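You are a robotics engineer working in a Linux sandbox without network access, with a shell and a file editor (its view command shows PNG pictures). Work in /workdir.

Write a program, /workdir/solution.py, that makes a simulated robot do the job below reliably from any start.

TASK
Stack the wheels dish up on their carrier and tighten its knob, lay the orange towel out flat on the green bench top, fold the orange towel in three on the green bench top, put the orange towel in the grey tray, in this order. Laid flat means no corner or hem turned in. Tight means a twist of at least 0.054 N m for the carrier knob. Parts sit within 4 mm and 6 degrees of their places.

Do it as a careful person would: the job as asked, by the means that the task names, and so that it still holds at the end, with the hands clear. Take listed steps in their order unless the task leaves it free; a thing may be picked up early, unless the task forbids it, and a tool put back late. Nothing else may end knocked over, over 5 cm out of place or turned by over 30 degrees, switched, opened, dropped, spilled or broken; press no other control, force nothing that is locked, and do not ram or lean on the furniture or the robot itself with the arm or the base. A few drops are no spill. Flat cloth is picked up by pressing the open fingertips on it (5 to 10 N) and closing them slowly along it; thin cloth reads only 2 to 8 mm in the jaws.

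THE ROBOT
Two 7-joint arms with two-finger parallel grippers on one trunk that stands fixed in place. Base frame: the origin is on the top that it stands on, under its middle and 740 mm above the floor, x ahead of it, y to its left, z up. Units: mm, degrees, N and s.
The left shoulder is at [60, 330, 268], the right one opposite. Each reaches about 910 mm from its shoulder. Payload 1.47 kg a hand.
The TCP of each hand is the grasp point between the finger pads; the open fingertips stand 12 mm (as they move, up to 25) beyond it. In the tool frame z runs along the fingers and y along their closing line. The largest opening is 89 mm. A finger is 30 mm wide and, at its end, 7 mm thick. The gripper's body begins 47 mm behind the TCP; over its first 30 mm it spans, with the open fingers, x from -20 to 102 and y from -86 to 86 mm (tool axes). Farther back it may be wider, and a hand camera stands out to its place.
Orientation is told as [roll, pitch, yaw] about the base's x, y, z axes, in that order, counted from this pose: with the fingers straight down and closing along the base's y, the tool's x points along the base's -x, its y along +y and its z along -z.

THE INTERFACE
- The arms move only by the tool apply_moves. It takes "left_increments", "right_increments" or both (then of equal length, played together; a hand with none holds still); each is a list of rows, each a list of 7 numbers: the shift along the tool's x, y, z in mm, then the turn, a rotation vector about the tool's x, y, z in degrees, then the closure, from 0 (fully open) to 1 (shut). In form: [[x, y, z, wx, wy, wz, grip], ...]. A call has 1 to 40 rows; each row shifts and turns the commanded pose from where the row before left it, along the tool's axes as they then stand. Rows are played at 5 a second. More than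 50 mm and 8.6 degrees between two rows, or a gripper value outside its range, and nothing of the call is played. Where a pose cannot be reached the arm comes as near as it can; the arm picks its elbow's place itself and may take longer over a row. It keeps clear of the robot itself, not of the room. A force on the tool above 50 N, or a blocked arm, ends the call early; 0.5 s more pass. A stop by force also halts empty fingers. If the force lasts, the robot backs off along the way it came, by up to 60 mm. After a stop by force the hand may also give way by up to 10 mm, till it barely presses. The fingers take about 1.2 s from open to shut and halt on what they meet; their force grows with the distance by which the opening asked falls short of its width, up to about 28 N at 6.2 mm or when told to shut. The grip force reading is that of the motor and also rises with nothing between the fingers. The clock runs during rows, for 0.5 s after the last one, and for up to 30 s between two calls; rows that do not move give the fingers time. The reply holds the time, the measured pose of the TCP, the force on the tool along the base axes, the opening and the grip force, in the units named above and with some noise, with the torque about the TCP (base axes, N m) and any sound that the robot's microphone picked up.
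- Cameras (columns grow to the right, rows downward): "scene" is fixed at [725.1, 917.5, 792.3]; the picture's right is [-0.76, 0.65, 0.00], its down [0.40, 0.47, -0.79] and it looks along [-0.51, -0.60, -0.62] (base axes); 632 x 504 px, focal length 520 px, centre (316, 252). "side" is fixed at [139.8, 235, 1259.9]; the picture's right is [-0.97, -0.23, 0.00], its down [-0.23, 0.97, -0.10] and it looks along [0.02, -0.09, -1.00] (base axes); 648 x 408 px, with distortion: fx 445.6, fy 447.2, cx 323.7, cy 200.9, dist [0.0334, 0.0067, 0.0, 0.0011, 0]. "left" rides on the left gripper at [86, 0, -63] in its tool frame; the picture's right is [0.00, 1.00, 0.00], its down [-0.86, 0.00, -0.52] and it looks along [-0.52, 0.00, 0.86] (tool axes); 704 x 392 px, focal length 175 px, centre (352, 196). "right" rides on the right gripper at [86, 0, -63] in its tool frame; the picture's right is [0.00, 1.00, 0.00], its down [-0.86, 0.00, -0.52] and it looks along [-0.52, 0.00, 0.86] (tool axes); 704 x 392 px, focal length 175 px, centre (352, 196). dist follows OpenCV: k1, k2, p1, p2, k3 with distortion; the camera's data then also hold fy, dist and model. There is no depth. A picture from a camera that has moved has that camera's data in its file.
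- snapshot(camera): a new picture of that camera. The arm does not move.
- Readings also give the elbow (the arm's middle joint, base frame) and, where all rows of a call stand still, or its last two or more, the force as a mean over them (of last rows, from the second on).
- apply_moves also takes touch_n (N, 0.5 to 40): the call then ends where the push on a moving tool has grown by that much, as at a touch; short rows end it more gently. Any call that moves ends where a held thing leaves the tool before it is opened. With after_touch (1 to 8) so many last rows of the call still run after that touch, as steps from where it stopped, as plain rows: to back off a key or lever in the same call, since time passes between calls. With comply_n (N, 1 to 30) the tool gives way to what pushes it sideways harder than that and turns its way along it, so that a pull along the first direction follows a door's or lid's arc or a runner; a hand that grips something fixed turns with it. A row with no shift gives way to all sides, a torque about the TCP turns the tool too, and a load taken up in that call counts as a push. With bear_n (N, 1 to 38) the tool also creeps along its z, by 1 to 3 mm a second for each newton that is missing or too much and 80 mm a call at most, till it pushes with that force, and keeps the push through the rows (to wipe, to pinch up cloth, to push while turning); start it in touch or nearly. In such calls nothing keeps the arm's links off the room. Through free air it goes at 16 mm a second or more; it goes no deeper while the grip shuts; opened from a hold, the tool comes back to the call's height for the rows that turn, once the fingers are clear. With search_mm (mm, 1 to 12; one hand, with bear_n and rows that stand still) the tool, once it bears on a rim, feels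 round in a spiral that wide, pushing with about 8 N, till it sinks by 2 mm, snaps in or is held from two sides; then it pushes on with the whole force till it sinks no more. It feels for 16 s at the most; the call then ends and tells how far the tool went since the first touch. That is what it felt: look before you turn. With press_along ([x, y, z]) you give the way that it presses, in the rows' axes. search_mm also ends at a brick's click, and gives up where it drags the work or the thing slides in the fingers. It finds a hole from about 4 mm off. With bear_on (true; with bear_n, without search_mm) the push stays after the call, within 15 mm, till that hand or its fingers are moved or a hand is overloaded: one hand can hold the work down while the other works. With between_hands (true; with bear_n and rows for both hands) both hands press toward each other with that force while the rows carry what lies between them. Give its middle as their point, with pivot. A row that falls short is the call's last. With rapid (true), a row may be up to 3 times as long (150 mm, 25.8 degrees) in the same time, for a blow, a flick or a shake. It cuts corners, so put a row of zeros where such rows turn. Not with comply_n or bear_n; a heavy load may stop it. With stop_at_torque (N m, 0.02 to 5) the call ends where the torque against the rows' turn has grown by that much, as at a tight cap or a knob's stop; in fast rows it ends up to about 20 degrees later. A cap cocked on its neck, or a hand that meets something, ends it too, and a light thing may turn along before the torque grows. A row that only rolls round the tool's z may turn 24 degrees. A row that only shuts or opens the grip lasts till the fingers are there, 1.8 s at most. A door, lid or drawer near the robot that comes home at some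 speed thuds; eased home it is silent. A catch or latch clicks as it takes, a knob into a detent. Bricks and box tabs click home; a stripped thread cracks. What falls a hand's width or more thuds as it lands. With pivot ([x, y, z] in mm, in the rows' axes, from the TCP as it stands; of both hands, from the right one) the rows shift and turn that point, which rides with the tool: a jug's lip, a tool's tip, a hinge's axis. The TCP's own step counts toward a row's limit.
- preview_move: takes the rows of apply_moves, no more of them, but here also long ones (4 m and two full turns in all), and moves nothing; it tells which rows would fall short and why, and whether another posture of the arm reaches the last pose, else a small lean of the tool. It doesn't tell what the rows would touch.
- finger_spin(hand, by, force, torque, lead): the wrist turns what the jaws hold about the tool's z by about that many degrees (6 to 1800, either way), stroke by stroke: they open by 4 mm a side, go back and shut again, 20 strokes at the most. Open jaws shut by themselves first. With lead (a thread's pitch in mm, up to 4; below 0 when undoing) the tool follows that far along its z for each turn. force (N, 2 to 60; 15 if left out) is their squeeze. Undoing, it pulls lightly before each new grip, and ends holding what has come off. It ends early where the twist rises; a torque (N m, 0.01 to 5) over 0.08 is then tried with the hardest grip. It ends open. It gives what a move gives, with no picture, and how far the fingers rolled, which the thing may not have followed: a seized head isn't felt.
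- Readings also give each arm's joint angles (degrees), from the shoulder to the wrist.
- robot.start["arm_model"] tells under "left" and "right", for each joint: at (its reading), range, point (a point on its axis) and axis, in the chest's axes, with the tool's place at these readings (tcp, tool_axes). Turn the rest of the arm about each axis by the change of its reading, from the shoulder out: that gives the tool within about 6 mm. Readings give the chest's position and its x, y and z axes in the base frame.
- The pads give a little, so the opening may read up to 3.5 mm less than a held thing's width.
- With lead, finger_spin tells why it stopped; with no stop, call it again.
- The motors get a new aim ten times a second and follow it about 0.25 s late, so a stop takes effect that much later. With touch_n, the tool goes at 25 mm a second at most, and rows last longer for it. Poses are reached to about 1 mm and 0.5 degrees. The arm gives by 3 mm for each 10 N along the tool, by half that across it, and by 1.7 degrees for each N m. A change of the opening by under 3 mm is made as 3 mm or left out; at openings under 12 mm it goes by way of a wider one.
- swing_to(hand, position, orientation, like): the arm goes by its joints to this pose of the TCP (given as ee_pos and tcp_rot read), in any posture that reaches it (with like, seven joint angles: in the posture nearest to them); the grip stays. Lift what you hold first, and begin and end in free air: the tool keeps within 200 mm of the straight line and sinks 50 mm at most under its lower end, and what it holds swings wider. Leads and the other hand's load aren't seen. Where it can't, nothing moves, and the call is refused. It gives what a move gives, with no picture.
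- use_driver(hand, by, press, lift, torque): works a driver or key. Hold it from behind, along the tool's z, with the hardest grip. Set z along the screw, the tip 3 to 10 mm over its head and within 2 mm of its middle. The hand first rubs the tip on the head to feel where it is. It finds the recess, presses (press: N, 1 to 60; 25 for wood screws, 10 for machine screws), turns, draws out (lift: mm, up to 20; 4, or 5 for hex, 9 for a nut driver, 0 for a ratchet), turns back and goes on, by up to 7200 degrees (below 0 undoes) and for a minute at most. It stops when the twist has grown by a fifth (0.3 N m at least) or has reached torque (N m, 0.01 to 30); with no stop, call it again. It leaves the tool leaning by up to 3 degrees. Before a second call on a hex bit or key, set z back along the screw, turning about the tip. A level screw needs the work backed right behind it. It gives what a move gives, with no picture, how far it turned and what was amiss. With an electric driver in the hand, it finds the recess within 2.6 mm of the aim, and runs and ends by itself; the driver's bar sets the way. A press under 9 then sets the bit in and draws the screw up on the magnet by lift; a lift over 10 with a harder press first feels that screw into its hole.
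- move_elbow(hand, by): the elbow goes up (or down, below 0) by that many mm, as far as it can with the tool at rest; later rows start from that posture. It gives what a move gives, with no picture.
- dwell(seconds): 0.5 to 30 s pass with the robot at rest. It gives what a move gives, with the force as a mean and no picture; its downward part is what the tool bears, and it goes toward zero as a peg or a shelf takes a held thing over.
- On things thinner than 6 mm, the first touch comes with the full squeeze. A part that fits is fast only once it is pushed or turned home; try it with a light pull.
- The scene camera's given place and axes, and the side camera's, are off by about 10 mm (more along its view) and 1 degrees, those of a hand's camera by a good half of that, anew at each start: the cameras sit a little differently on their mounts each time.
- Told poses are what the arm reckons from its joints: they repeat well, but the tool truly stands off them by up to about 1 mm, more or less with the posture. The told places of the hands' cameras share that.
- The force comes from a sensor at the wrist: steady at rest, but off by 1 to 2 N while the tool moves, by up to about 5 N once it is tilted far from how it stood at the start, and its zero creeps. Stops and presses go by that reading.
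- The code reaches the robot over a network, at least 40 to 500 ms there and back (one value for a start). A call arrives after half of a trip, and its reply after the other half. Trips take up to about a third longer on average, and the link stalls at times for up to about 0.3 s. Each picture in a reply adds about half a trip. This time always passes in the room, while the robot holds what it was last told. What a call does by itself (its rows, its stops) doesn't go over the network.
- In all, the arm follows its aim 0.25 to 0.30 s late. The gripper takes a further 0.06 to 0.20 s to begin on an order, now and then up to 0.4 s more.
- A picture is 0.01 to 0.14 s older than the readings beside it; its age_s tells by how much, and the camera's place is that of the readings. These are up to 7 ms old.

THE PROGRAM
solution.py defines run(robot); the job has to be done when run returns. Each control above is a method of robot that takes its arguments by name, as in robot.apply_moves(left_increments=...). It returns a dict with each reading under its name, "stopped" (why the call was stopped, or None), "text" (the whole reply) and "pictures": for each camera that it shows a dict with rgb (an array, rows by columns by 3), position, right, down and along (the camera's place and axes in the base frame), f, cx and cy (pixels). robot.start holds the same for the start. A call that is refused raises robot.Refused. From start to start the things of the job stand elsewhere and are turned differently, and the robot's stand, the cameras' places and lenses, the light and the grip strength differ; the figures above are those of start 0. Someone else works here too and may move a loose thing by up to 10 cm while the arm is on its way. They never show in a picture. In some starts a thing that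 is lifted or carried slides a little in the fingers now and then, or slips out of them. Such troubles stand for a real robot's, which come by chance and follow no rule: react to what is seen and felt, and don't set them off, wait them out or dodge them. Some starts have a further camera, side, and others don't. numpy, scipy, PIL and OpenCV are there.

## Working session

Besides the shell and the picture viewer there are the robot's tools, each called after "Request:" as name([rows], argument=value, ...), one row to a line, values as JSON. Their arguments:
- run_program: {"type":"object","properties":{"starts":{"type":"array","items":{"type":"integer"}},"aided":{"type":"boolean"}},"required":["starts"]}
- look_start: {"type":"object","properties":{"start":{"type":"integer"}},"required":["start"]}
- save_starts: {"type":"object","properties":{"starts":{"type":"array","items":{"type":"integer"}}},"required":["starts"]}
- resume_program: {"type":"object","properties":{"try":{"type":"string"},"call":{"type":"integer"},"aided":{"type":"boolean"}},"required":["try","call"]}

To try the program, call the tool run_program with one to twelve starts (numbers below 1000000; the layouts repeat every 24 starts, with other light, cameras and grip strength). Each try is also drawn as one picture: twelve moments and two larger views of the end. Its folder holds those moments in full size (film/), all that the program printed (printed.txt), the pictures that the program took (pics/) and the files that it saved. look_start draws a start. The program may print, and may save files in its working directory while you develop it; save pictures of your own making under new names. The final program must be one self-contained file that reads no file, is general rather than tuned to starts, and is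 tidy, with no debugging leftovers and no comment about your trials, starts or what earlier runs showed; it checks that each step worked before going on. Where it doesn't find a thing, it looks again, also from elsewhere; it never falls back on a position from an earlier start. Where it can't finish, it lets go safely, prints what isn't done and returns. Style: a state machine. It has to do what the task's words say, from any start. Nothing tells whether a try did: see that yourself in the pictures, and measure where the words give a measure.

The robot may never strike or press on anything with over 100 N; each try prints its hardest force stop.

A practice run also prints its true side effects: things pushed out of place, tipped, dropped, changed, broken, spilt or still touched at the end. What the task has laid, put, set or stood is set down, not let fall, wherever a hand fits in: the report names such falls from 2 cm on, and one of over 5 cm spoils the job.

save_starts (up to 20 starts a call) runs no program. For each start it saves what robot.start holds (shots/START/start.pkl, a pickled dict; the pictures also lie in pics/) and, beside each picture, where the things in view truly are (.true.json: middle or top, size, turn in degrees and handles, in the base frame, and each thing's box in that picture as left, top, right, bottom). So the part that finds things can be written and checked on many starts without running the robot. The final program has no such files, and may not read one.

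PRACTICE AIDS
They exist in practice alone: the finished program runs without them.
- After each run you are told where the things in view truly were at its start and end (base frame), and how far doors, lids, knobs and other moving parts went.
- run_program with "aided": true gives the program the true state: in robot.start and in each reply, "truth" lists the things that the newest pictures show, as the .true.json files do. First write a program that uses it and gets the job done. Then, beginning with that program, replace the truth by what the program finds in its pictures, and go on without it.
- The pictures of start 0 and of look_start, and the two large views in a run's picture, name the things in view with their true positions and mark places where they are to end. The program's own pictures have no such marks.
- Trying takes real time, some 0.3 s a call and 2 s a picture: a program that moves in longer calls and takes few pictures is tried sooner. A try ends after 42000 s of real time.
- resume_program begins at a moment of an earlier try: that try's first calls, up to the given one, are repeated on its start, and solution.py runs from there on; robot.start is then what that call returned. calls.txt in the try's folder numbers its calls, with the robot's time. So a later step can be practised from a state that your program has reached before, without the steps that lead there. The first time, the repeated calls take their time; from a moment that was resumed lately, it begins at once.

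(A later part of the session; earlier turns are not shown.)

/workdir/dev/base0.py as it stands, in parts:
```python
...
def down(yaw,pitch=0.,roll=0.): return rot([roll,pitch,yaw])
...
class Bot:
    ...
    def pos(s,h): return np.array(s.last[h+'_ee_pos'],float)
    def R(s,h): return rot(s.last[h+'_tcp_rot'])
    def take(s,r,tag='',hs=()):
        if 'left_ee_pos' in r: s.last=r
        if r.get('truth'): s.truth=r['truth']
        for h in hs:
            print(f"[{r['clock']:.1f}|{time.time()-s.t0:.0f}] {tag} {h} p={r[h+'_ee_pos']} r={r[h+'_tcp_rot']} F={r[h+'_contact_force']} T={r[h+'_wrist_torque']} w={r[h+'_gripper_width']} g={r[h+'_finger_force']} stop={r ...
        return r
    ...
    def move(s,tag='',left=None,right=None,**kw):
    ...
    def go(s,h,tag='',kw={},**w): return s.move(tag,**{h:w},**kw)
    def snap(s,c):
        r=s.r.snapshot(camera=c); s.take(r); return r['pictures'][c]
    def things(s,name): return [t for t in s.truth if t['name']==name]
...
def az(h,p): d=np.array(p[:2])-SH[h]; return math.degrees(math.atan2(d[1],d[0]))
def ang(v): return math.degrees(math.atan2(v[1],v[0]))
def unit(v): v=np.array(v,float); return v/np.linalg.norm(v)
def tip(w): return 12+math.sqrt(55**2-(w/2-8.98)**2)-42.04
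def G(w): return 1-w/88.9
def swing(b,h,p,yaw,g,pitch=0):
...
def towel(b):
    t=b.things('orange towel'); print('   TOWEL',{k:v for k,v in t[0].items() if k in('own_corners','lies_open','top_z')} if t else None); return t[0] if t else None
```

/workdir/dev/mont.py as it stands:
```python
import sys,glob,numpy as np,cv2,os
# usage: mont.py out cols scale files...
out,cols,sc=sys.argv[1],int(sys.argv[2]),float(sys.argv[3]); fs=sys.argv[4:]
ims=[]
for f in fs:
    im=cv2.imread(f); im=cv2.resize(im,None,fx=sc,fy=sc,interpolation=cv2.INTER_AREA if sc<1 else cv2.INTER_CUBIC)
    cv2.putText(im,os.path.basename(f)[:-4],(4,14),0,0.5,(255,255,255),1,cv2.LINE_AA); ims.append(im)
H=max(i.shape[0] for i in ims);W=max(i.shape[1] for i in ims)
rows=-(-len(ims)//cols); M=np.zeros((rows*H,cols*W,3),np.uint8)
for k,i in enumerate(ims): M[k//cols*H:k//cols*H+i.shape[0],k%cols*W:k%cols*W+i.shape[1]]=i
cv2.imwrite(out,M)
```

View /workdir/tmp/a.png

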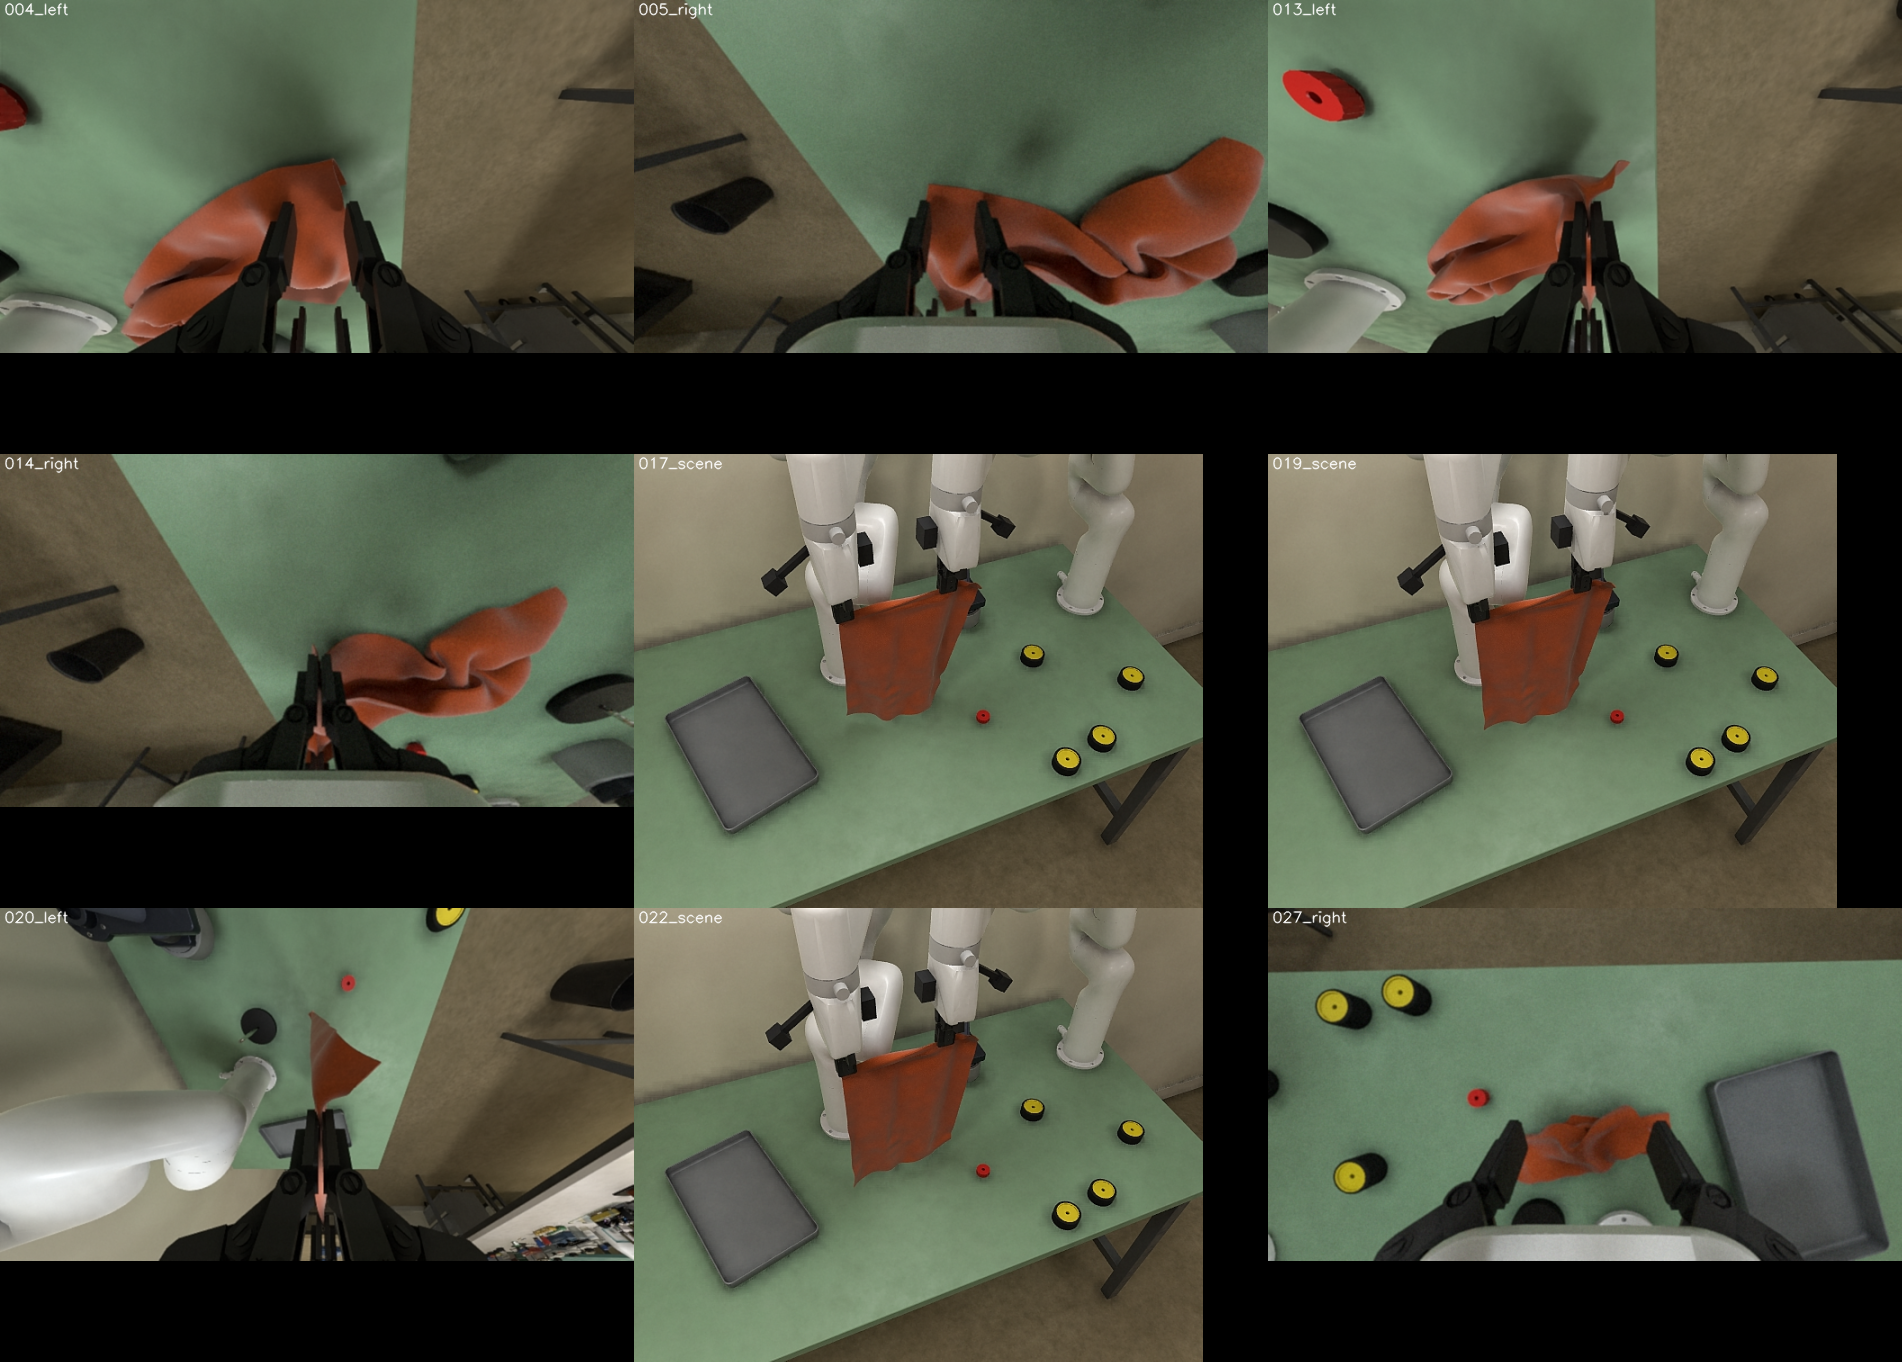

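```bash
cd /workdir; cat > dev/logwrap.py <<'EOF'

import os as _os, json as _json, time as _time, builtins as _b
_t0=_time.time()
def print(*a,**k):
    with open('log.txt','a') as f: _b.print(*a,**k,file=f)
class _Logged:
    def __init__(s,r): s._r=r; s.start=r.start; s.Refused=r.Refused; s.truth=r.start.get('truth'); s.n=0; s._w('start',{},r.start)
    def _w(s,name,kw,r):
        if r.get('truth'): s.truth=r['truth']
        with open('calls.json','a') as f: f.write(_json.dumps(dict(n=s.n,name=name,kw=kw,wall=round(_time.time()-_t0,1),r={k:v for k,v in r.items() if k!='pictures'}),default=lambda o:o.tolist())+'\n')
    def __getattr__(s,name):
        fn=getattr(s._r,name)
        def call(**kw):
            s.n+=1; r=fn(**kw); s._w(name,kw,r); return r
        return call
_run=run
def run(robot):
    try: _run(_Logged(robot))
    except Exception:
        import traceback; print(traceback.format_exc()); raise
EOF
cat > dev/e3.py <<'EOF'
import os,random
def tool(yaw,lean=(0,0)):
    # lean: horizontal vector (deg) toward which the wrist leans
    return Rot.from_rotvec(np.radians([-lean[1],lean[0],0])).as_matrix()@down(yaw)
def at(p,R,d=24.2): return np.array(p,float)-R[:,2]*d
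def cloth(b,robot):
    w0=random.choice([34,50]); print('w0',w0)
    for rnd in range(2):
        t=towel(b); c=np.array(t['own_corners'])[:,:2]
        cl,cr=c[2],c[3]; e=unit(cl-cr); n=np.array([e[1],-e[0]])
        ins=w0/2+(3 if rnd==0 else random.choice([3,-6])); print('ins',ins)
        gl=cl-e*15-n*ins; gr=cr+e*15-n*ins; yl=ang(n)-90; yr=ang(n)+90
        if rnd==0: gl=np.array([472.,-25])
        b.move('over',left=swing(b,'left',[*(gl+e*30),100],yl,G(w0)),right=swing(b,'right',[*(gr-e*30),100],yr,G(w0)),rapid=True)
        f=lambda g:[dict(p=[*g,60]),dict(p=[*g,30],v=15),dict(p=[*g,tip(w0)-.5],v=4),dict(g=G(14),n=3),dict(g=1),dict()]
        b.move('pinch',left=f(gl),right=f(gr))
        b.move('lift',left=dict(d=[0,0,50]),right=dict(d=[0,0,50]))
        b.snap('left'); b.snap('right'); towel(b)
        y=-85; s=np.linalg.norm(gl-gr)/2-5
        P=lambda x,yy,z,yaw,l,**k:dict(p=at([x,yy,z],tool(yaw,(l,0))),R=tool(yaw,(l,0)),**k)
        b.move('up',left=P(280,y+s,350,-90,20),right=P(280,y-s,350,90,20))
        b.move('stretch',left=dict(d=[0,150-s,0],v=4),right=dict(d=[0,s-150,0],v=4),touch_n=1.5)
        b.snap('scene'); towel(b)
        yl,yr=b.pos('left')[1]-2,b.pos('right')[1]+2
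        f=lambda y,a:[P(170,y,310,a,20,v=25),P(450,y,40,a,20,v=25),P(480,y,5,a,0,n=4)]
        b.move('lay',left=f(yl,-90),right=f(yr,90))
        b.snap('scene'); towel(b)
        f=[dict(g=G(50)),dict(d=[0,0,80])]
        b.move('open',left=f,right=f)
        b.move('look',left=swing(b,'left',[450,200,200],-90,G(34)),right=swing(b,'right',[340,y+50,200],90,0,31),rapid=True)
        b.snap('right'); towel(b); b.snap('scene')
def wheels(b,robot):
    W=[np.array(t['centre']) for t in b.things('dish wheel')]
    C=np.array(b.things('wheel carrier')[0]['centre']); K=np.array(b.things('carrier knob')[0]['centre'])
    h='right'; b.move('park',left=swing(b,'left',[200,700,300],180,0),rapid=True)
    for i,w in enumerate(W):
        yaw=az(h,w)+100; R=down(yaw,-22); off=R@np.array([-4,0,12.])
        b.move('over',**{h:swing(b,h,w-off+[0,0,150],yaw,0,-22)},rapid=True)
        b.move('grip',**{h:[dict(p=w-off+[0,0,30],R=R),dict(p=w-off+[0,0,8],v=12),dict(g=1),dict()]}); b.snap(h)
        b.go(h,'lift',d=[0,0,150])
        yaw=az(h,C)+100; R=down(yaw,-22); off=R@np.array([-4,0,12.])
        b.move('carry',**{h:swing(b,h,np.array([*C[:2],165])-off,yaw,1,-22)},rapid=True)
        b.move('fine',**{h:[dict(p=np.array([*C[:2],153])-off,R=R),dict()]}); b.snap(h); print(b.things('dish wheel'))
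        r=b.go(h,'down',p=np.array([*C[:2],130])-off,R=R,v=4,kw=dict(touch_n=4))
        if r['stopped']: r=b.go(h,'search',n=5,kw=dict(bear_n=8,search_mm=4)); print(r['text'])
        b.go(h,'down',p=np.array([*C[:2],42+26*i])-off,R=R,v=20)
        b.go(h,'down',d=[0,0,-20],v=4,kw=dict(touch_n=4)); b.snap(h); b.snap('scene'); print(b.things('dish wheel'))
        b.move('open',**{h:[dict(g=0),dict(p=np.array([*C[:2],175])-off)]})
    yaw=az(h,K)+100
    b.move('over',**{h:swing(b,h,[*K[:2],170],yaw,G(55))},rapid=True)
    b.move('grip',**{h:[dict(p=[*K[:2],50],R=down(yaw)),dict(p=[*K[:2],29],v=12),dict(g=1),dict()]}); b.snap(h)
    b.go(h,'lift',d=[0,0,150]); yaw=az(h,C)+180
    b.move('carry',**{h:swing(b,h,[*C[:2],175],yaw,1)},rapid=True)
    b.move('fine',**{h:[dict(p=[*C[:2],162],R=down(yaw)),dict()]}); b.snap(h); print(b.things('carrier knob'),b.things('wheel carrier'))
    b.go(h,'down',p=[*C[:2],140],R=down(yaw),v=2,kw=dict(touch_n=3)); b.snap(h); print(b.things('carrier knob'))
    for k in range(4):
        r=b.take(robot.finger_spin(hand=h,by=720,force=15,torque=0.08,lead=1.25),'spin',[h]); print([l for l in r['text'].split('\n') if not l.startswith(('left','right_','chest'))],[k for k in r if not k.startswith(('left','right'))]); b.grip[h]=G(r[h+'_gripper_width'])
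        b.snap(h); print(b.things('carrier knob'),b.things('wheel carrier'))
        if r['stopped']: break
    b.move('open',**{h:[dict(g=0),dict(d=[0,0,80])]}); b.snap(h)
def run(robot):
    b=Bot(robot); print('wall',time.time(),os.getcwd())
    (cloth if b.things('wheel carrier')[0]['centre'][1]>260 else wheels)(b,robot)
EOF
cat dev/base0.py dev/e3.py dev/logwrap.py > solution.py
```

```text
(no output)
```

Request:
run_program(starts=[8,32,56,80,104,11,13,19], aided=true)

```text
start 8: the program ran to its end; ended at 61 s after 28 calls; force stops 0; side effects: none; picture: runs/004_start8/film.png
truly, at the start (base frame, mm): wheel carrier middle [385.0, 269.0, 64.0], turned 102.0 degrees; dish wheel middle [173.0, 243.0, 13.0], turned -146.0 degrees; dish wheel middle [397.0, 411.0, 13.0], turned -78.0 degrees; dish wheel middle [203.0, 357.0, 13.0], turned 71.0 degrees; dish wheel middle [274.0, 103.0, 13.0], turned -97.0 degrees; carrier knob middle [153.0, 171.0, 9.0], turned -180.0 degrees; orange towel middle [339.0, -73.0, 14.0], its own corners [[258.0, -155.0, 4.0], [234.0, -62.0, 1.0], [480.0, -51.0, 1.0], [414.0, -189.0, 1.0]], 43% lying open; green bench top top [180.0, -20.0, 0.0], turned 90.0 degrees; grey tray top [332.0, -366.0, 4.0], turned 82.0 degrees; grey tray middle [332.0, -366.0, 13.0], turned 82.0 degrees
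truly, at the end (base frame, mm): wheel carrier middle [385.0, 269.0, 64.0], turned 102.0 degrees; dish wheel middle [173.0, 243.0, 13.0], turned -146.0 degrees; dish wheel middle [397.0, 411.0, 13.0], turned -78.0 degrees; dish wheel middle [203.0, 357.0, 13.0], turned 71.0 degrees; dish wheel middle [274.0, 103.0, 13.0], turned -97.0 degrees; carrier knob middle [153.0, 171.0, 9.0], turned -180.0 degrees; orange towel middle [368.0, -41.0, 6.0], its own corners [[187.0, -144.0, 1.0], [255.0, 62.0, 1.0], [536.0, -19.0, 1.0], [506.0, -150.0, 1.0]], 71% lying open; green bench top top [180.0, -20.0, 0.0], turned 90.0 degrees; grey tray top [332.0, -366.0, 4.0], turned 82.0 degrees; grey tray middle [332.0, -366.0, 13.0], turned 82.0 degrees

start 32: the program ran to its end; ended at 63 s after 28 calls; force stops 0; side effects: none; picture: runs/004_start32/film.png
truly, at the start (base frame, mm): wheel carrier middle [385.0, 269.0, 64.0], turned 102.0 degrees; dish wheel middle [173.0, 243.0, 13.0], turned -146.0 degrees; dish wheel middle [397.0, 411.0, 13.0], turned -78.0 degrees; dish wheel middle [203.0, 357.0, 13.0], turned 71.0 degrees; dish wheel middle [274.0, 103.0, 13.0], turned -97.0 degrees; carrier knob middle [153.0, 171.0, 9.0], turned -180.0 degrees; orange towel middle [339.0, -73.0, 14.0], its own corners [[258.0, -155.0, 4.0], [234.0, -62.0, 1.0], [480.0, -51.0, 1.0], [414.0, -189.0, 1.0]], 43% lying open; green bench top top [180.0, -20.0, 0.0], turned 90.0 degrees; grey tray top [332.0, -366.0, 4.0], turned 82.0 degrees; grey tray middle [332.0, -366.0, 13.0], turned 82.0 degrees
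truly, at the end (base frame, mm): wheel carrier middle [385.0, 269.0, 64.0], turned 102.0 degrees; dish wheel middle [173.0, 243.0, 13.0], turned -146.0 degrees; dish wheel middle [397.0, 411.0, 13.0], turned -78.0 degrees; dish wheel middle [203.0, 357.0, 13.0], turned 71.0 degrees; dish wheel middle [274.0, 103.0, 13.0], turned -97.0 degrees; carrier knob middle [153.0, 171.0, 9.0], turned -180.0 degrees; orange towel middle [331.0, -46.0, 5.0], its own corners [[210.0, -168.0, 2.0], [159.0, 41.0, 7.0], [490.0, -6.0, 2.0], [500.0, -163.0, 1.0]], 77% lying open; green bench top top [180.0, -20.0, 0.0], turned 90.0 degrees; grey tray top [332.0, -366.0, 4.0], turned 82.0 degrees; grey tray middle [332.0, -366.0, 13.0], turned 82.0 degrees

start 56: the program ran to its end; ended at 68 s after 28 calls; force stops 0; side effects: none; picture: runs/004_start56/film.png
truly, at the start (base frame, mm): wheel carrier middle [385.0, 269.0, 64.0], turned 102.0 degrees; dish wheel middle [173.0, 243.0, 13.0], turned -146.0 degrees; dish wheel middle [397.0, 411.0, 13.0], turned -78.0 degrees; dish wheel middle [203.0, 357.0, 13.0], turned 71.0 degrees; dish wheel middle [274.0, 103.0, 13.0], turned -97.0 degrees; carrier knob middle [153.0, 171.0, 9.0], turned -180.0 degrees; orange towel middle [339.0, -73.0, 14.0], its own corners [[258.0, -155.0, 4.0], [234.0, -62.0, 1.0], [480.0, -51.0, 1.0], [414.0, -189.0, 1.0]], 43% lying open; green bench top top [180.0, -20.0, 0.0], turned 90.0 degrees; grey tray top [332.0, -366.0, 4.0], turned 82.0 degrees; grey tray middle [332.0, -366.0, 13.0], turned 82.0 degrees
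truly, at the end (base frame, mm): wheel carrier middle [385.0, 269.0, 64.0], turned 102.0 degrees; dish wheel middle [173.0, 243.0, 13.0], turned -146.0 degrees; dish wheel middle [397.0, 411.0, 13.0], turned -78.0 degrees; dish wheel middle [203.0, 357.0, 13.0], turned 71.0 degrees; dish wheel middle [274.0, 103.0, 13.0], turned -97.0 degrees; carrier knob middle [153.0, 171.0, 9.0], turned -180.0 degrees; orange towel middle [376.0, -81.0, 4.0], its own corners [[250.0, -246.0, 1.0], [190.0, 2.0, 1.0], [491.0, -1.0, 1.0], [425.0, -139.0, 1.0]], 77% lying open; green bench top top [180.0, -20.0, 0.0], turned 90.0 degrees; grey tray top [332.0, -366.0, 4.0], turned 82.0 degrees; grey tray middle [332.0, -366.0, 13.0], turned 82.0 degrees

start 80: the program ran to its end; ended at 47 s after 29 calls; force stops 0; side effects: none; picture: runs/004_start80/film.png
truly, at the start (base frame, mm): wheel carrier middle [385.0, 269.0, 64.0], turned 102.0 degrees; dish wheel middle [173.0, 243.0, 13.0], turned -146.0 degrees; dish wheel middle [397.0, 411.0, 13.0], turned -78.0 degrees; dish wheel middle [203.0, 357.0, 13.0], turned 71.0 degrees; dish wheel middle [274.0, 103.0, 13.0], turned -97.0 degrees; carrier knob middle [153.0, 171.0, 9.0], turned -180.0 degrees; orange towel middle [339.0, -73.0, 14.0], its own corners [[258.0, -155.0, 4.0], [234.0, -62.0, 1.0], [480.0, -51.0, 1.0], [414.0, -189.0, 1.0]], 43% lying open; green bench top top [180.0, -20.0, 0.0], turned 90.0 degrees; grey tray top [332.0, -366.0, 4.0], turned 82.0 degrees; grey tray middle [332.0, -366.0, 13.0], turned 82.0 degrees
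truly, at the end (base frame, mm): wheel carrier middle [385.0, 269.0, 64.0], turned 102.0 degrees; dish wheel middle [173.0, 243.0, 13.0], turned -146.0 degrees; dish wheel middle [397.0, 411.0, 13.0], turned -78.0 degrees; dish wheel middle [203.0, 357.0, 13.0], turned 71.0 degrees; dish wheel middle [274.0, 103.0, 13.0], turned -97.0 degrees; carrier knob middle [153.0, 171.0, 9.0], turned -180.0 degrees; orange towel middle [321.0, 44.0, 15.0], its own corners [[243.0, -31.0, 1.0], [230.0, 120.0, 1.0], [460.0, 49.0, 10.0], [348.0, 53.0, 9.0]], 36% lying open; green bench top top [180.0, -20.0, 0.0], turned 90.0 degrees; grey tray top [332.0, -366.0, 4.0], turned 82.0 degrees; grey tray middle [332.0, -366.0, 13.0], turned 82.0 degrees

start 104: the program ran to its end; ended at 60 s after 28 calls; force stops 0; side effects: none; picture: runs/004_start104/film.png
truly, at the start (base frame, mm): wheel carrier middle [385.0, 269.0, 64.0], turned 102.0 degrees; dish wheel middle [173.0, 243.0, 13.0], turned -146.0 degrees; dish wheel middle [397.0, 411.0, 13.0], turned -78.0 degrees; dish wheel middle [203.0, 357.0, 13.0], turned 71.0 degrees; dish wheel middle [274.0, 103.0, 13.0], turned -97.0 degrees; carrier knob middle [153.0, 171.0, 9.0], turned -180.0 degrees; orange towel middle [339.0, -73.0, 14.0], its own corners [[258.0, -155.0, 4.0], [234.0, -62.0, 1.0], [480.0, -51.0, 1.0], [414.0, -189.0, 1.0]], 43% lying open; green bench top top [180.0, -20.0, 0.0], turned 90.0 degrees; grey tray top [332.0, -366.0, 4.0], turned 82.0 degrees; grey tray middle [332.0, -366.0, 13.0], turned 82.0 degrees
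truly, at the end (base frame, mm): wheel carrier middle [385.0, 269.0, 64.0], turned 102.0 degrees; dish wheel middle [173.0, 243.0, 13.0], turned -146.0 degrees; dish wheel middle [397.0, 411.0, 13.0], turned -78.0 degrees; dish wheel middle [203.0, 357.0, 13.0], turned 71.0 degrees; dish wheel middle [274.0, 103.0, 13.0], turned -97.0 degrees; carrier knob middle [153.0, 171.0, 9.0], turned -180.0 degrees; orange towel middle [356.0, -55.0, 6.0], its own corners [[207.0, -173.0, 1.0], [207.0, 45.0, 1.0], [499.0, -17.0, 3.0], [488.0, -165.0, 1.0]], 69% lying open; green bench top top [180.0, -20.0, 0.0], turned 90.0 degrees; grey tray top [332.0, -366.0, 4.0], turned 82.0 degrees; grey tray middle [332.0, -366.0, 13.0], turned 82.0 degrees

start 11: the program ran to its end; ended at 269 s after 71 calls; force stops 1, the hardest at 68 N; side effects: none; picture: runs/004_start11/film.png
truly, at the start (base frame, mm): wheel carrier middle [249.0, 117.0, 64.0], turned 16.0 degrees; dish wheel middle [402.0, -63.0, 13.0], turned -66.0 degrees; dish wheel middle [501.0, -50.0, 13.0], turned -68.0 degrees; dish wheel middle [407.0, 137.0, 13.0], turned -153.0 degrees; dish wheel middle [153.0, -79.0, 13.0], turned -120.0 degrees; carrier knob middle [401.0, 17.0, 9.0], turned 52.0 degrees; orange towel middle [350.0, -312.0, 13.0], its own corners [[299.0, -372.0, 1.0], [263.0, -274.0, 1.0], [523.0, -273.0, 1.0], [393.0, -444.0, 1.0]], 44% lying open; green bench top top [180.0, -220.0, 0.0], turned 90.0 degrees; grey tray top [220.0, -606.0, 4.0], turned 68.0 degrees; grey tray middle [220.0, -606.0, 13.0], turned 68.0 degrees
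truly, at the end (base frame, mm): wheel carrier middle [250.0, 116.0, 64.0], turned 15.0 degrees; dish wheel middle [250.0, 116.0, 27.0], turned -39.0 degrees; dish wheel middle [249.0, 116.0, 53.0], turned -34.0 degrees; dish wheel middle [406.0, 138.0, 13.0], turned -154.0 degrees; dish wheel middle [250.0, 115.0, 79.0], turned -126.0 degrees; carrier knob middle [250.0, 116.0, 126.0], turned 159.0 degrees; orange towel middle [350.0, -312.0, 13.0], its own corners [[299.0, -372.0, 1.0], [263.0, -274.0, 1.0], [523.0, -273.0, 1.0], [393.0, -444.0, 1.0]], 44% lying open; green bench top top [180.0, -220.0, 0.0], turned 90.0 degrees; grey tray top [220.0, -606.0, 4.0], turned 68.0 degrees

start 13: the program ran to its end; ended at 287 s after 72 calls; force stops 0; side effects: none; picture: runs/004_start13/film.png
truly, at the start (base frame, mm): wheel carrier middle [464.0, 24.0, 64.0], turned -158.0 degrees; dish wheel middle [441.0, 208.0, 13.0], turned -109.0 degrees; dish wheel middle [149.0, 162.0, 13.0], turned 136.0 degrees; dish wheel middle [165.0, -70.0, 13.0], turned -64.0 degrees; dish wheel middle [280.0, 218.0, 13.0], turned -10.0 degrees; carrier knob middle [306.0, 1.0, 9.0], turned -109.0 degrees; orange towel middle [285.0, -279.0, 18.0], its own corners [[206.0, -377.0, 1.0], [206.0, -268.0, 1.0], [430.0, -231.0, 2.0], [366.0, -371.0, 2.0]], 34% lying open; green bench top top [180.0, -220.0, 0.0], turned 90.0 degrees; grey tray top [334.0, -504.0, 4.0], turned 79.0 degrees; grey tray middle [334.0, -504.0, 13.0], turned 79.0 degrees
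truly, at the end (base frame, mm): wheel carrier middle [464.0, 23.0, 64.0], turned -159.0 degrees; dish wheel middle [464.0, 24.0, 27.0], turned -124.0 degrees; dish wheel middle [464.0, 23.0, 53.0], turned 97.0 degrees; dish wheel middle [464.0, 24.0, 79.0], turned -91.0 degrees; dish wheel middle [464.0, 24.0, 105.0], turned -38.0 degrees; carrier knob middle [464.0, 23.0, 126.0], turned 175.0 degrees; orange towel middle [285.0, -279.0, 18.0], its own corners [[206.0, -377.0, 1.0], [206.0, -268.0, 1.0], [430.0, -231.0, 2.0], [366.0, -371.0, 2.0]], 34% lying open; green bench top top [180.0, -220.0, 0.0], turned 90.0 degrees; grey tray top [334.0, -504.0, 4.0], turned 79.0 degrees

start 19: the program ran to its end; ended at 182 s after 70 calls; force stops 1, the hardest at 58 N; side effects: none; picture: runs/004_start19/film.png
truly, at the start (base frame, mm): wheel carrier middle [271.0, 59.0, 64.0], turned 132.0 degrees; dish wheel middle [511.0, 117.0, 13.0], turned 156.0 degrees; dish wheel middle [313.0, 324.0, 13.0], turned 135.0 degrees; dish wheel middle [115.0, 223.0, 13.0], turned 29.0 degrees; dish wheel middle [400.0, 27.0, 13.0], turned 126.0 degrees; carrier knob middle [215.0, 162.0, 9.0], turned -162.0 degrees; orange towel middle [361.0, -149.0, 16.0], its own corners [[301.0, -225.0, 1.0], [275.0, -125.0, 1.0], [490.0, -141.0, 2.0], [407.0, -275.0, 1.0]], 40% lying open; green bench top top [180.0, -120.0, 0.0], turned 90.0 degrees; grey tray top [245.0, -521.0, 4.0], turned 95.0 degrees; grey tray middle [245.0, -521.0, 13.0], turned 95.0 degrees
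truly, at the end (base frame, mm):
```

```bash
cd /workdir; ls runs/004_start8; grep wall runs/004*/log.txt
```

```text
calls.json
calls.txt
film
film.png
log.txt
pics
printed.txt
solution.py
runs/004_start104/log.txt:wall 1798724086.063977 /workdir/runs/004_start104
runs/004_start11/log.txt:wall 1798724093.578575 /workdir/runs/004_start11
runs/004_start13/log.txt:wall 1798724137.631916 /workdir/runs/004_start13
runs/004_start19/log.txt:wall 1798724093.7667382 /workdir/runs/004_start19
runs/004_start32/log.txt:wall 1798724132.182604 /workdir/runs/004_start32
runs/004_start56/log.txt:wall 1798724093.6341465 /workdir/runs/004_start56
runs/004_start8/log.txt:wall 1798724093.7004235 /workdir/runs/004_start8
runs/004_start80/log.txt:wall 1798724093.7642078 /workdir/runs/004_start80
```

```bash
cd /workdir; cat runs/004_start13/log.txt | sed 's/; the commanded.*//; s/T=\[[^]]*\]//; s/.size.: [^]]*\],//g; s/.box.: [^]]*\]//g' | grep -v "dish wheel" | cut -c1-420 | sed -n '3,11p;37,70p'; grep -h "stop=s" runs/004_start1[19]/log.txt | grep -v "changed by" | cut -c1-250 | head -5; tail -qn2 runs/004_start{8,32,56,104}/log.txt | cut -c1-30
```

```text
[7.3|32] over right p=[448.7, 203.9, 173.3] r=[0.1, -21.9, 154.5] F=[-0.7, -0.2, 0.1]  w=88.8 g=0.1 stop=None
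[11.8|53] grip right p=[448.0, 205.3, 30.5] r=[-0.2, -21.9, 154.8] F=[0.3, -0.2, 0.5]  w=55.9 g=23.4 stop=None
[14.1|65] lift right p=[447.1, 205.0, 179.6] r=[0.0, -21.9, 154.8] F=[-0.6, 0.0, -1.1]  w=55.9 g=23.0 stop=None
[16.4|79] carry right p=[471.7, 20.4, 173.9] r=[0.1, -22.4, 141.4] F=[-0.5, -0.2, -0.8]  w=55.9 g=23.3 stop=None
[18.5|88] fine right p=[470.3, 17.7, 163.1] r=[-0.1, -21.9, 141.0] F=[-0.7, -0.3, -0.6]  w=55.9 g=23.9 stop=None
[21.2|102] down right p=[470.6, 19.3, 139.2] r=[0.0, -21.9, 141.5] F=[-0.3, 0.1, -0.3]  w=55.9 g=23.6 stop=None
[23.1|115] down right p=[471.2, 18.7, 51.8] r=[0.0, -22.0, 141.1] F=[-0.6, 0.0, -0.5]  w=55.9 g=24.1 stop=None
[24.8|126] down right p=[470.9, 18.8, 44.0] r=[0.0, -22.0, 141.1] F=[-0.6, -0.2, 0.5]  w=55.9 g=23.8 stop=stopped in row 4 (right hand): the force on the tool changed by as much as was asked
[28.6|145] open right p=[470.0, 18.2, 184.8] r=[0.0, -22.0, 141.0] F=[0.0, -0.3, -0.4]  w=88.8 g=0.0 stop=None
[91.9|447] down right p=[470.8, 18.7, 123.0] r=[0.1, -22.2, 141.2] F=[-0.9, -1.0, 0.7]  w=55.1 g=24.4 stop=stopped in row 4 (right hand): the force on the tool changed by as much as was asked
[95.3|465] open right p=[470.2, 18.5, 184.4] r=[0.1, -22.1, 141.2] F=[-0.2, -0.5, -0.2]  w=88.8 g=0.0 stop=None
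[96.8|469] over right p=[306.6, 0.2, 169.4] r=[-0.2, 0.0, 153.1] F=[-0.2, 0.1, -0.1]  w=54.8 g=0.0 stop=None
[100.2|478] grip right p=[305.2, 1.8, 29.8] r=[0.2, 0.3, 153.8] F=[-0.3, 0.6, 0.5]  w=29.7 g=24.0 stop=None
[102.5|488] lift right p=[306.0, 1.2, 179.4] r=[0.2, 0.0, 153.6] F=[-0.1, 0.2, 0.3]  w=29.7 g=24.0 stop=None
[104.2|494] carry right p=[465.0, 24.8, 175.5] r=[-0.1, -0.2, -138.6] F=[-0.1, 0.8, 0.1]  w=29.7 g=24.2 stop=None
[105.5|499] fine right p=[463.0, 23.5, 161.6] r=[0.2, 0.3, -138.9] F=[-0.1, 0.1, 0.1]  w=29.7 g=23.8 stop=None
[{'name': 'carrier knob', 'centre': [464.0, 25.0, 140.0],  'yaw': -41.0, 'tilt': 0, 'foot_top_z': [131.0, 149.0]}] [{'name': 'wheel carrier', 'centre': [464.0, 24.0, 64.0],  'yaw': -158.0, 'tilt': 0, 'foot_top_z': [0.0, 127.0]}]
[108.1|512] down right p=[463.3, 22.8, 153.5] r=[0.3, 0.0, -138.9] F=[-0.2, -1.9, -3.2]  w=29.7 g=23.7 stop=stopped in row 5 (right hand): the force on the tool changed by as much as was asked
[{'name': 'carrier knob', 'centre': [464.0, 25.0, 134.0],  'yaw': -40.0, 'tilt': 1, 'foot_top_z': [125.0, 143.0]}]
[159.7|747] spin right p=[464.2, 23.5, 154.1] r=[0.6, 0.6, -139.4] F=[-0.1, 0.3, 0.2]  w=44.3 g=0.2 stop=None
['clock: 159.7', 'fingers rolled: 720.0', 'strokes: 6'] ['stopped', 'text', 'clock', 'chest position', 'chest axes', 'fingers rolled', 'strokes', 'truth', 'pictures']
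[{'name': 'carrier knob', 'centre': [464.0, 24.0, 130.0],  'yaw': -36.0, 'tilt': 0, 'foot_top_z': [121.0, 139.0]}] [{'name': 'wheel carrier', 'centre': [464.0, 24.0, 64.0],  'yaw': -158.0, 'tilt': 0, 'foot_top_z': [0.0, 127.0]}]
[213.4|985] spin right p=[465.0, 23.4, 152.7] r=[0.7, 0.6, -139.9] F=[-0.1, 0.1, -0.1]  w=44.3 g=0.0 stop=None
['clock: 213.4', 'fingers rolled: 720.0', 'strokes: 6'] ['stopped', 'text', 'clock', 'chest position', 'chest axes', 'fingers rolled', 'strokes', 'truth', 'pictures']
[{'name': 'carrier knob', 'centre': [464.0, 23.0, 128.0],  'yaw': -35.0, 'tilt': 0, 'foot_top_z': [119.0, 137.0]}] [{'name': 'wheel carrier', 'centre': [464.0, 23.0, 64.0],  'yaw': -159.0, 'tilt': 0, 'foot_top_z': [0.0, 127.0]}]
[266.9|1251] spin right p=[464.8, 22.9, 150.5] r=[0.8, 0.7, -140.6] F=[0.1, 0.6, 0.1]  w=44.3 g=0.0 stop=None
['clock: 266.9', 'fingers rolled: 720.0', 'strokes: 6'] ['stopped', 'text', 'clock', 'chest position', 'chest axes', 'fingers rolled', 'strokes', 'truth', 'pictures']
[{'name': 'carrier knob', 'centre': [464.0, 23.0, 126.0],  'yaw': -35.0, 'tilt': 0, 'foot_top_z': [117.0, 135.0]}] [{'name': 'wheel carrier', 'centre': [464.0, 23.0, 64.0],  'yaw': -160.0, 'tilt': 0, 'foot_top_z': [0.0, 127.0]}]
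[283.8|1357] spin right p=[464.3, 23.1, 150.0] r=[-0.2, 0.8, 129.3] F=[-0.4, 0.2, 0.1]  w=44.3 g=0.1 stop=the twist at the wrist rose to the torque asked for
['clock: 283.8', 'fingers rolled: 107.0', 'strokes: 3', 'stopped: the twist at the wrist rose to the torque asked for'] ['stopped', 'text', 'clock', 'chest position', 'chest axes', 'fingers rolled', 'strokes', 'truth', 'pictures']
[{'name': 'carrier knob', 'centre': [464.0, 23.0, 126.0],  'yaw': 175.0, 'tilt': 0, 'foot_top_z': [117.0, 135.0]}] [{'name': 'wheel carrier', 'centre': [464.0, 23.0, 64.0],  'yaw': -159.0, 'tilt': 0, 'foot_top_z': [0.0, 127.0]}]
[286.7|1368] open right p=[464.0, 23.3, 230.3] r=[-0.3, 0.8, 129.3] F=[-0.3, 0.6, -0.2]  w=88.8 g=0.0 stop=None
[46.7|261] lift right p=[415.4, 133.4, 171.3] r=[-0.3, -21.8, 153.4] F=[-0.7, 0.0, 0.3] T=[-0.02, -0.11, -0.03] w=12.1 g=1.4 stop=stopped in row 4 (right hand): the held thing left the tool; the commanded pose is now the measured one
[69.0|414] down right p=[260.3, 116.4, 149.6] r=[-0.2, -22.2, 167.3] F=[0.6, -1.2, 1.7] T=[-0.05, -0.08, -0.01] w=0.0 g=21.7 stop=stopped in row 3 (right hand): the force on the tool passed its limit at 68 N (the readings are from after the stop); th
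[35.2|203] search right p=[272.0, 63.6, 139.6] r=[-0.1, -21.8, 161.8] F=[-0.2, -0.6, 0.9] T=[0.03, -0.08, -0.04] w=34.4 g=19.6 stop=stopped in row 5 (right hand): it sank and bears again, or is held from two sides; the commanded pose is now the measu
[36.7|213] down right p=[279.3, 64.1, 123.4] r=[-0.4, -21.4, 161.7] F=[1.4, -2.1, 0.5] T=[0.06, -0.06, -0.03] w=33.6 g=16.7 stop=stopped in row 4 (right hand): the force on the tool passed its limit at 58 N (the readings are from after the stop); the
[65.2|374] search right p=[274.5, 57.3, 160.7] r=[1.7, -21.6, 159.8] F=[0.1, 0.1, 0.6] T=[0.05, -0.09, -0.05] w=56.0 g=27.3 stop=stopped in row 5 (right hand): it sank and bears again, or is held from two sides; the commanded pose is now the measured
[60.3|716] look right p=[340.2
   TOWEL {'top_z': 28.0, 'own_
[61.2|639] look right p=[370.1
   TOWEL {'top_z': 31.0, 'own_
[66.8|769] look right p=[340.3
   TOWEL {'top_z': 40.0, 'own_
[59.1|718] look right p=[373.7
   TOWEL {'top_z': 28.0, 'own_
```

```bash
cd /workdir; for s in 32 56; do echo == $s; cat runs/004_start$s/log.txt | grep -v 'over\|look\|open\|lift' | sed 's/; the commanded.*//; s/T=\[[^]]*\]//; s/r=\[[^]]*\]//; s/\.0\b//g' | cut -c1-150; done;  grep TOWEL runs/004_start32/log.txt | sed 's/\.0\b//g'; p=runs/004_start32/pics; python3 dev/mont.py tmp/a.png 3 0.85 $(ls $p/*.png | grep -v 000_ | head -12)
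```

```text
== 32
wall 1798724132.182604 /workdir/runs/004_start32
w0 34
ins 20
[12.7|182] pinch left p=[473.8, -25.4, 27.4]  F=[0.8, -0.6, 4.5]  w=4.7 g=17.7 stop=None
[12.7|182] pinch right p=[404.2, -165.3, 26.3]  F=[0.2, 0.2, 5.7]  w=2 g=7.3 stop=None
[18.5|276] up left p=[286.8, -10.8, 371.7]  F=[0.1, 0.3, -0.8]  w=3.9 g=28 stop=None
[18.5|276] up right p=[289.7, -158.4, 372.9]  F=[0, -0.7, 0.2]  w=1.2 g=5.5 stop=None
[20.3|306] stretch left p=[287.3, -2.2, 372]  F=[0, -1.5, -0.9]  w=3.9 g=27.8 stop=stopped in row 4 (left hand): the force on the tool changed by as m
[20.3|306] stretch right p=[289.2, -166.9, 373.1]  F=[0.2, 0.3, 0.5]  w=1.2 g=5.6 stop=stopped in row 4 (left hand): the force on the tool changed by 
[27|381] lay left p=[477.5, -3, 28.5]  F=[0.6, -0.3, 0.7]  w=3.9 g=27.8 stop=None
[27|381] lay right p=[478.7, -164.5, 28.2]  F=[0, 0.2, 0]  w=1.2 g=5.6 stop=None
ins 11
[41.6|463] pinch left p=[482.6, -44.3, 26.2]  F=[0.5, -0.3, 5]  w=2 g=28.4 stop=None
[41.6|463] pinch right p=[496.5, -169.5, 26.4]  F=[-0.2, 0.7, 4.1]  w=2.3 g=27.2 stop=None
[47.8|531] up left p=[289.2, -26.2, 372.8]  F=[0.3, 0, -0.2]  w=2 g=27.6 stop=None
[47.8|531] up right p=[286.5, -145.1, 372.5]  F=[-0.1, -0.1, 0.4]  w=2.3 g=28.2 stop=None
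[49.4|548] stretch left p=[289.2, -21.5, 373.4]  F=[0, -1.2, -0.4]  w=2 g=28 stop=stopped in row 3 (left hand): the force on the tool changed by as mu
[49.4|548] stretch right p=[286.7, -150.3, 372.5]  F=[0.1, 0.4, 0.3]  w=2.3 g=27.8 stop=stopped in row 3 (left hand): the force on the tool changed by
[55.9|613] lay left p=[478.9, -22.3, 30.3]  F=[0.2, -1.3, 1]  w=2 g=28.3 stop=None
[55.9|613] lay right p=[479.2, -150.4, 28.3]  F=[0.1, 1.4, -0.3]  w=2.3 g=27.4 stop=None
== 56
wall 1798724093.6341465 /workdir/runs/004_start56
w0 50
ins 28
[13.2|207] pinch left p=[473.8, -26.4, 27.3]  F=[-0.8, 0, 8.7]  w=7.9 g=18.8 stop=None
[13.2|207] pinch right p=[397, -162.2, 26.2]  F=[-0.5, 0, 8.9]  w=3.2 g=6.6 stop=None
[18.1|308] up left p=[289.8, -9.8, 373.6]  F=[-0.2, 0, -0.3]  w=4.3 g=9.5 stop=None
[18.1|308] up right p=[287.7, -158.7, 373]  F=[0.2, 0.1, -0.1]  w=2.9 g=6.3 stop=None
[19.6|332] stretch left p=[290.1, -3.5, 373.4]  F=[-0.2, -0.6, -0.2]  w=4.3 g=9.6 stop=stopped in row 3 (right hand): the force on the tool changed by
[19.6|332] stretch right p=[287.9, -164, 373.1]  F=[0.2, 0.7, -0.1]  w=3.2 g=5.9 stop=stopped in row 3 (right hand): the force on the tool changed by 
[26.6|434] lay left p=[481.1, -5.5, 30.3]  F=[0.1, 0, 1.3]  w=4.3 g=9.6 stop=None
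[26.6|434] lay right p=[478.6, -161.6, 28.5]  F=[0.5, 0.1, 1.6]  w=3.2 g=5.7 stop=None
ins 28
[46.3|586] pinch left p=[471.5, -38.9, 27]  F=[0.5, 0.3, 6.4]  w=7.2 g=17.8 stop=None
[46.3|586] pinch right p=[446, -151, 27.3]  F=[2, -0.5, 10.5]  w=4 g=6.3 stop=None
[51.8|653] up left p=[288.1, -30.5, 372.9]  F=[0, 3.2, -0.2]  w=3.6 g=9 stop=None
[51.8|653] up right p=[289.2, -139.7, 373.8]  F=[-0.2, -3.2, -0.3]  w=3.6 g=5.4 stop=None
[53.6|670] stretch left p=[286.5, -19.4, 372.6]  F=[-0.4, -0.6, -0.3]  w=3.6 g=8.3 stop=stopped in row 5 (right hand): the force on the tool changed b
[53.6|670] stretch right p=[289.5, -150.9, 373.4]  F=[0.1, 0.6, -0.3]  w=3.6 g=5.3 stop=stopped in row 5 (right hand): the force on the tool changed b
[60.6|742] lay left p=[479.5, -21.3, 29.7]  F=[-0.4, -0.3, 2.7]  w=3.6 g=9.4 stop=None
[60.6|742] lay right p=[480.3, -149.9, 30.9]  F=[0.3, 0.4, 0.1]  w=3.6 g=5.2 stop=None
   TOWEL {'top_z': 61, 'own_corners': [[258, -155, 4], [234, -62, 1], [480, -51, 1], [414, -189, 1]], 'lies_open': 0.43}
   TOWEL {'top_z': 63, 'own_corners': [[258, -155, 1], [235, -61, 1], [464, -42, 52], [421, -186, 23]], 'lies_open': 0.39}
   TOWEL {'top_z': 362, 'own_corners': [[290, -171, 26], [276, 50, 27], [280, -21, 351], [304, -177, 320]], 'lies_open': 0.08}
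   TOWEL {'top_z': 24, 'own_corners': [[230, -190, 4], [225, 57, 1], [478, -21, 6], [509, -182, 1]], 'lies_open': 0.75}
   TOWEL {'top_z': 23, 'own_corners': [[230, -190, 4], [225, 57, 1], [490, -28, 6], [508, -184, 1]], 'lies_open': 0.77}
   TOWEL {'top_z': 23, 'own_corners': [[230, -190, 4], [225, 57, 1], [490, -28, 6], [508, -184, 1]], 'lies_open': 0.77}
   TOWEL {'top_z': 65, 'own_corners': [[241, -205, 3], [232, 46, 1], [481, -33, 48], [498, -187, 48]], 'lies_open': 0.73}
   TOWEL {'top_z': 364, 'own_corners': [[289, -154, 28], [258, 67, 33], [281, -11, 349], [279, -165, 348]], 'lies_open': 0.09}
   TOWEL {'top_z': 31, 'own_corners': [[209, -168, 2], [160, 41, 7], [480, -11, 4], [479, -165, 2]], 'lies_open': 0.74}
   TOWEL {'top_z': 31, 'own_corners': [[210, -168, 2], [159, 41, 7], [490, -6, 2], [500, -163, 1]], 'lies_open': 0.77}
```

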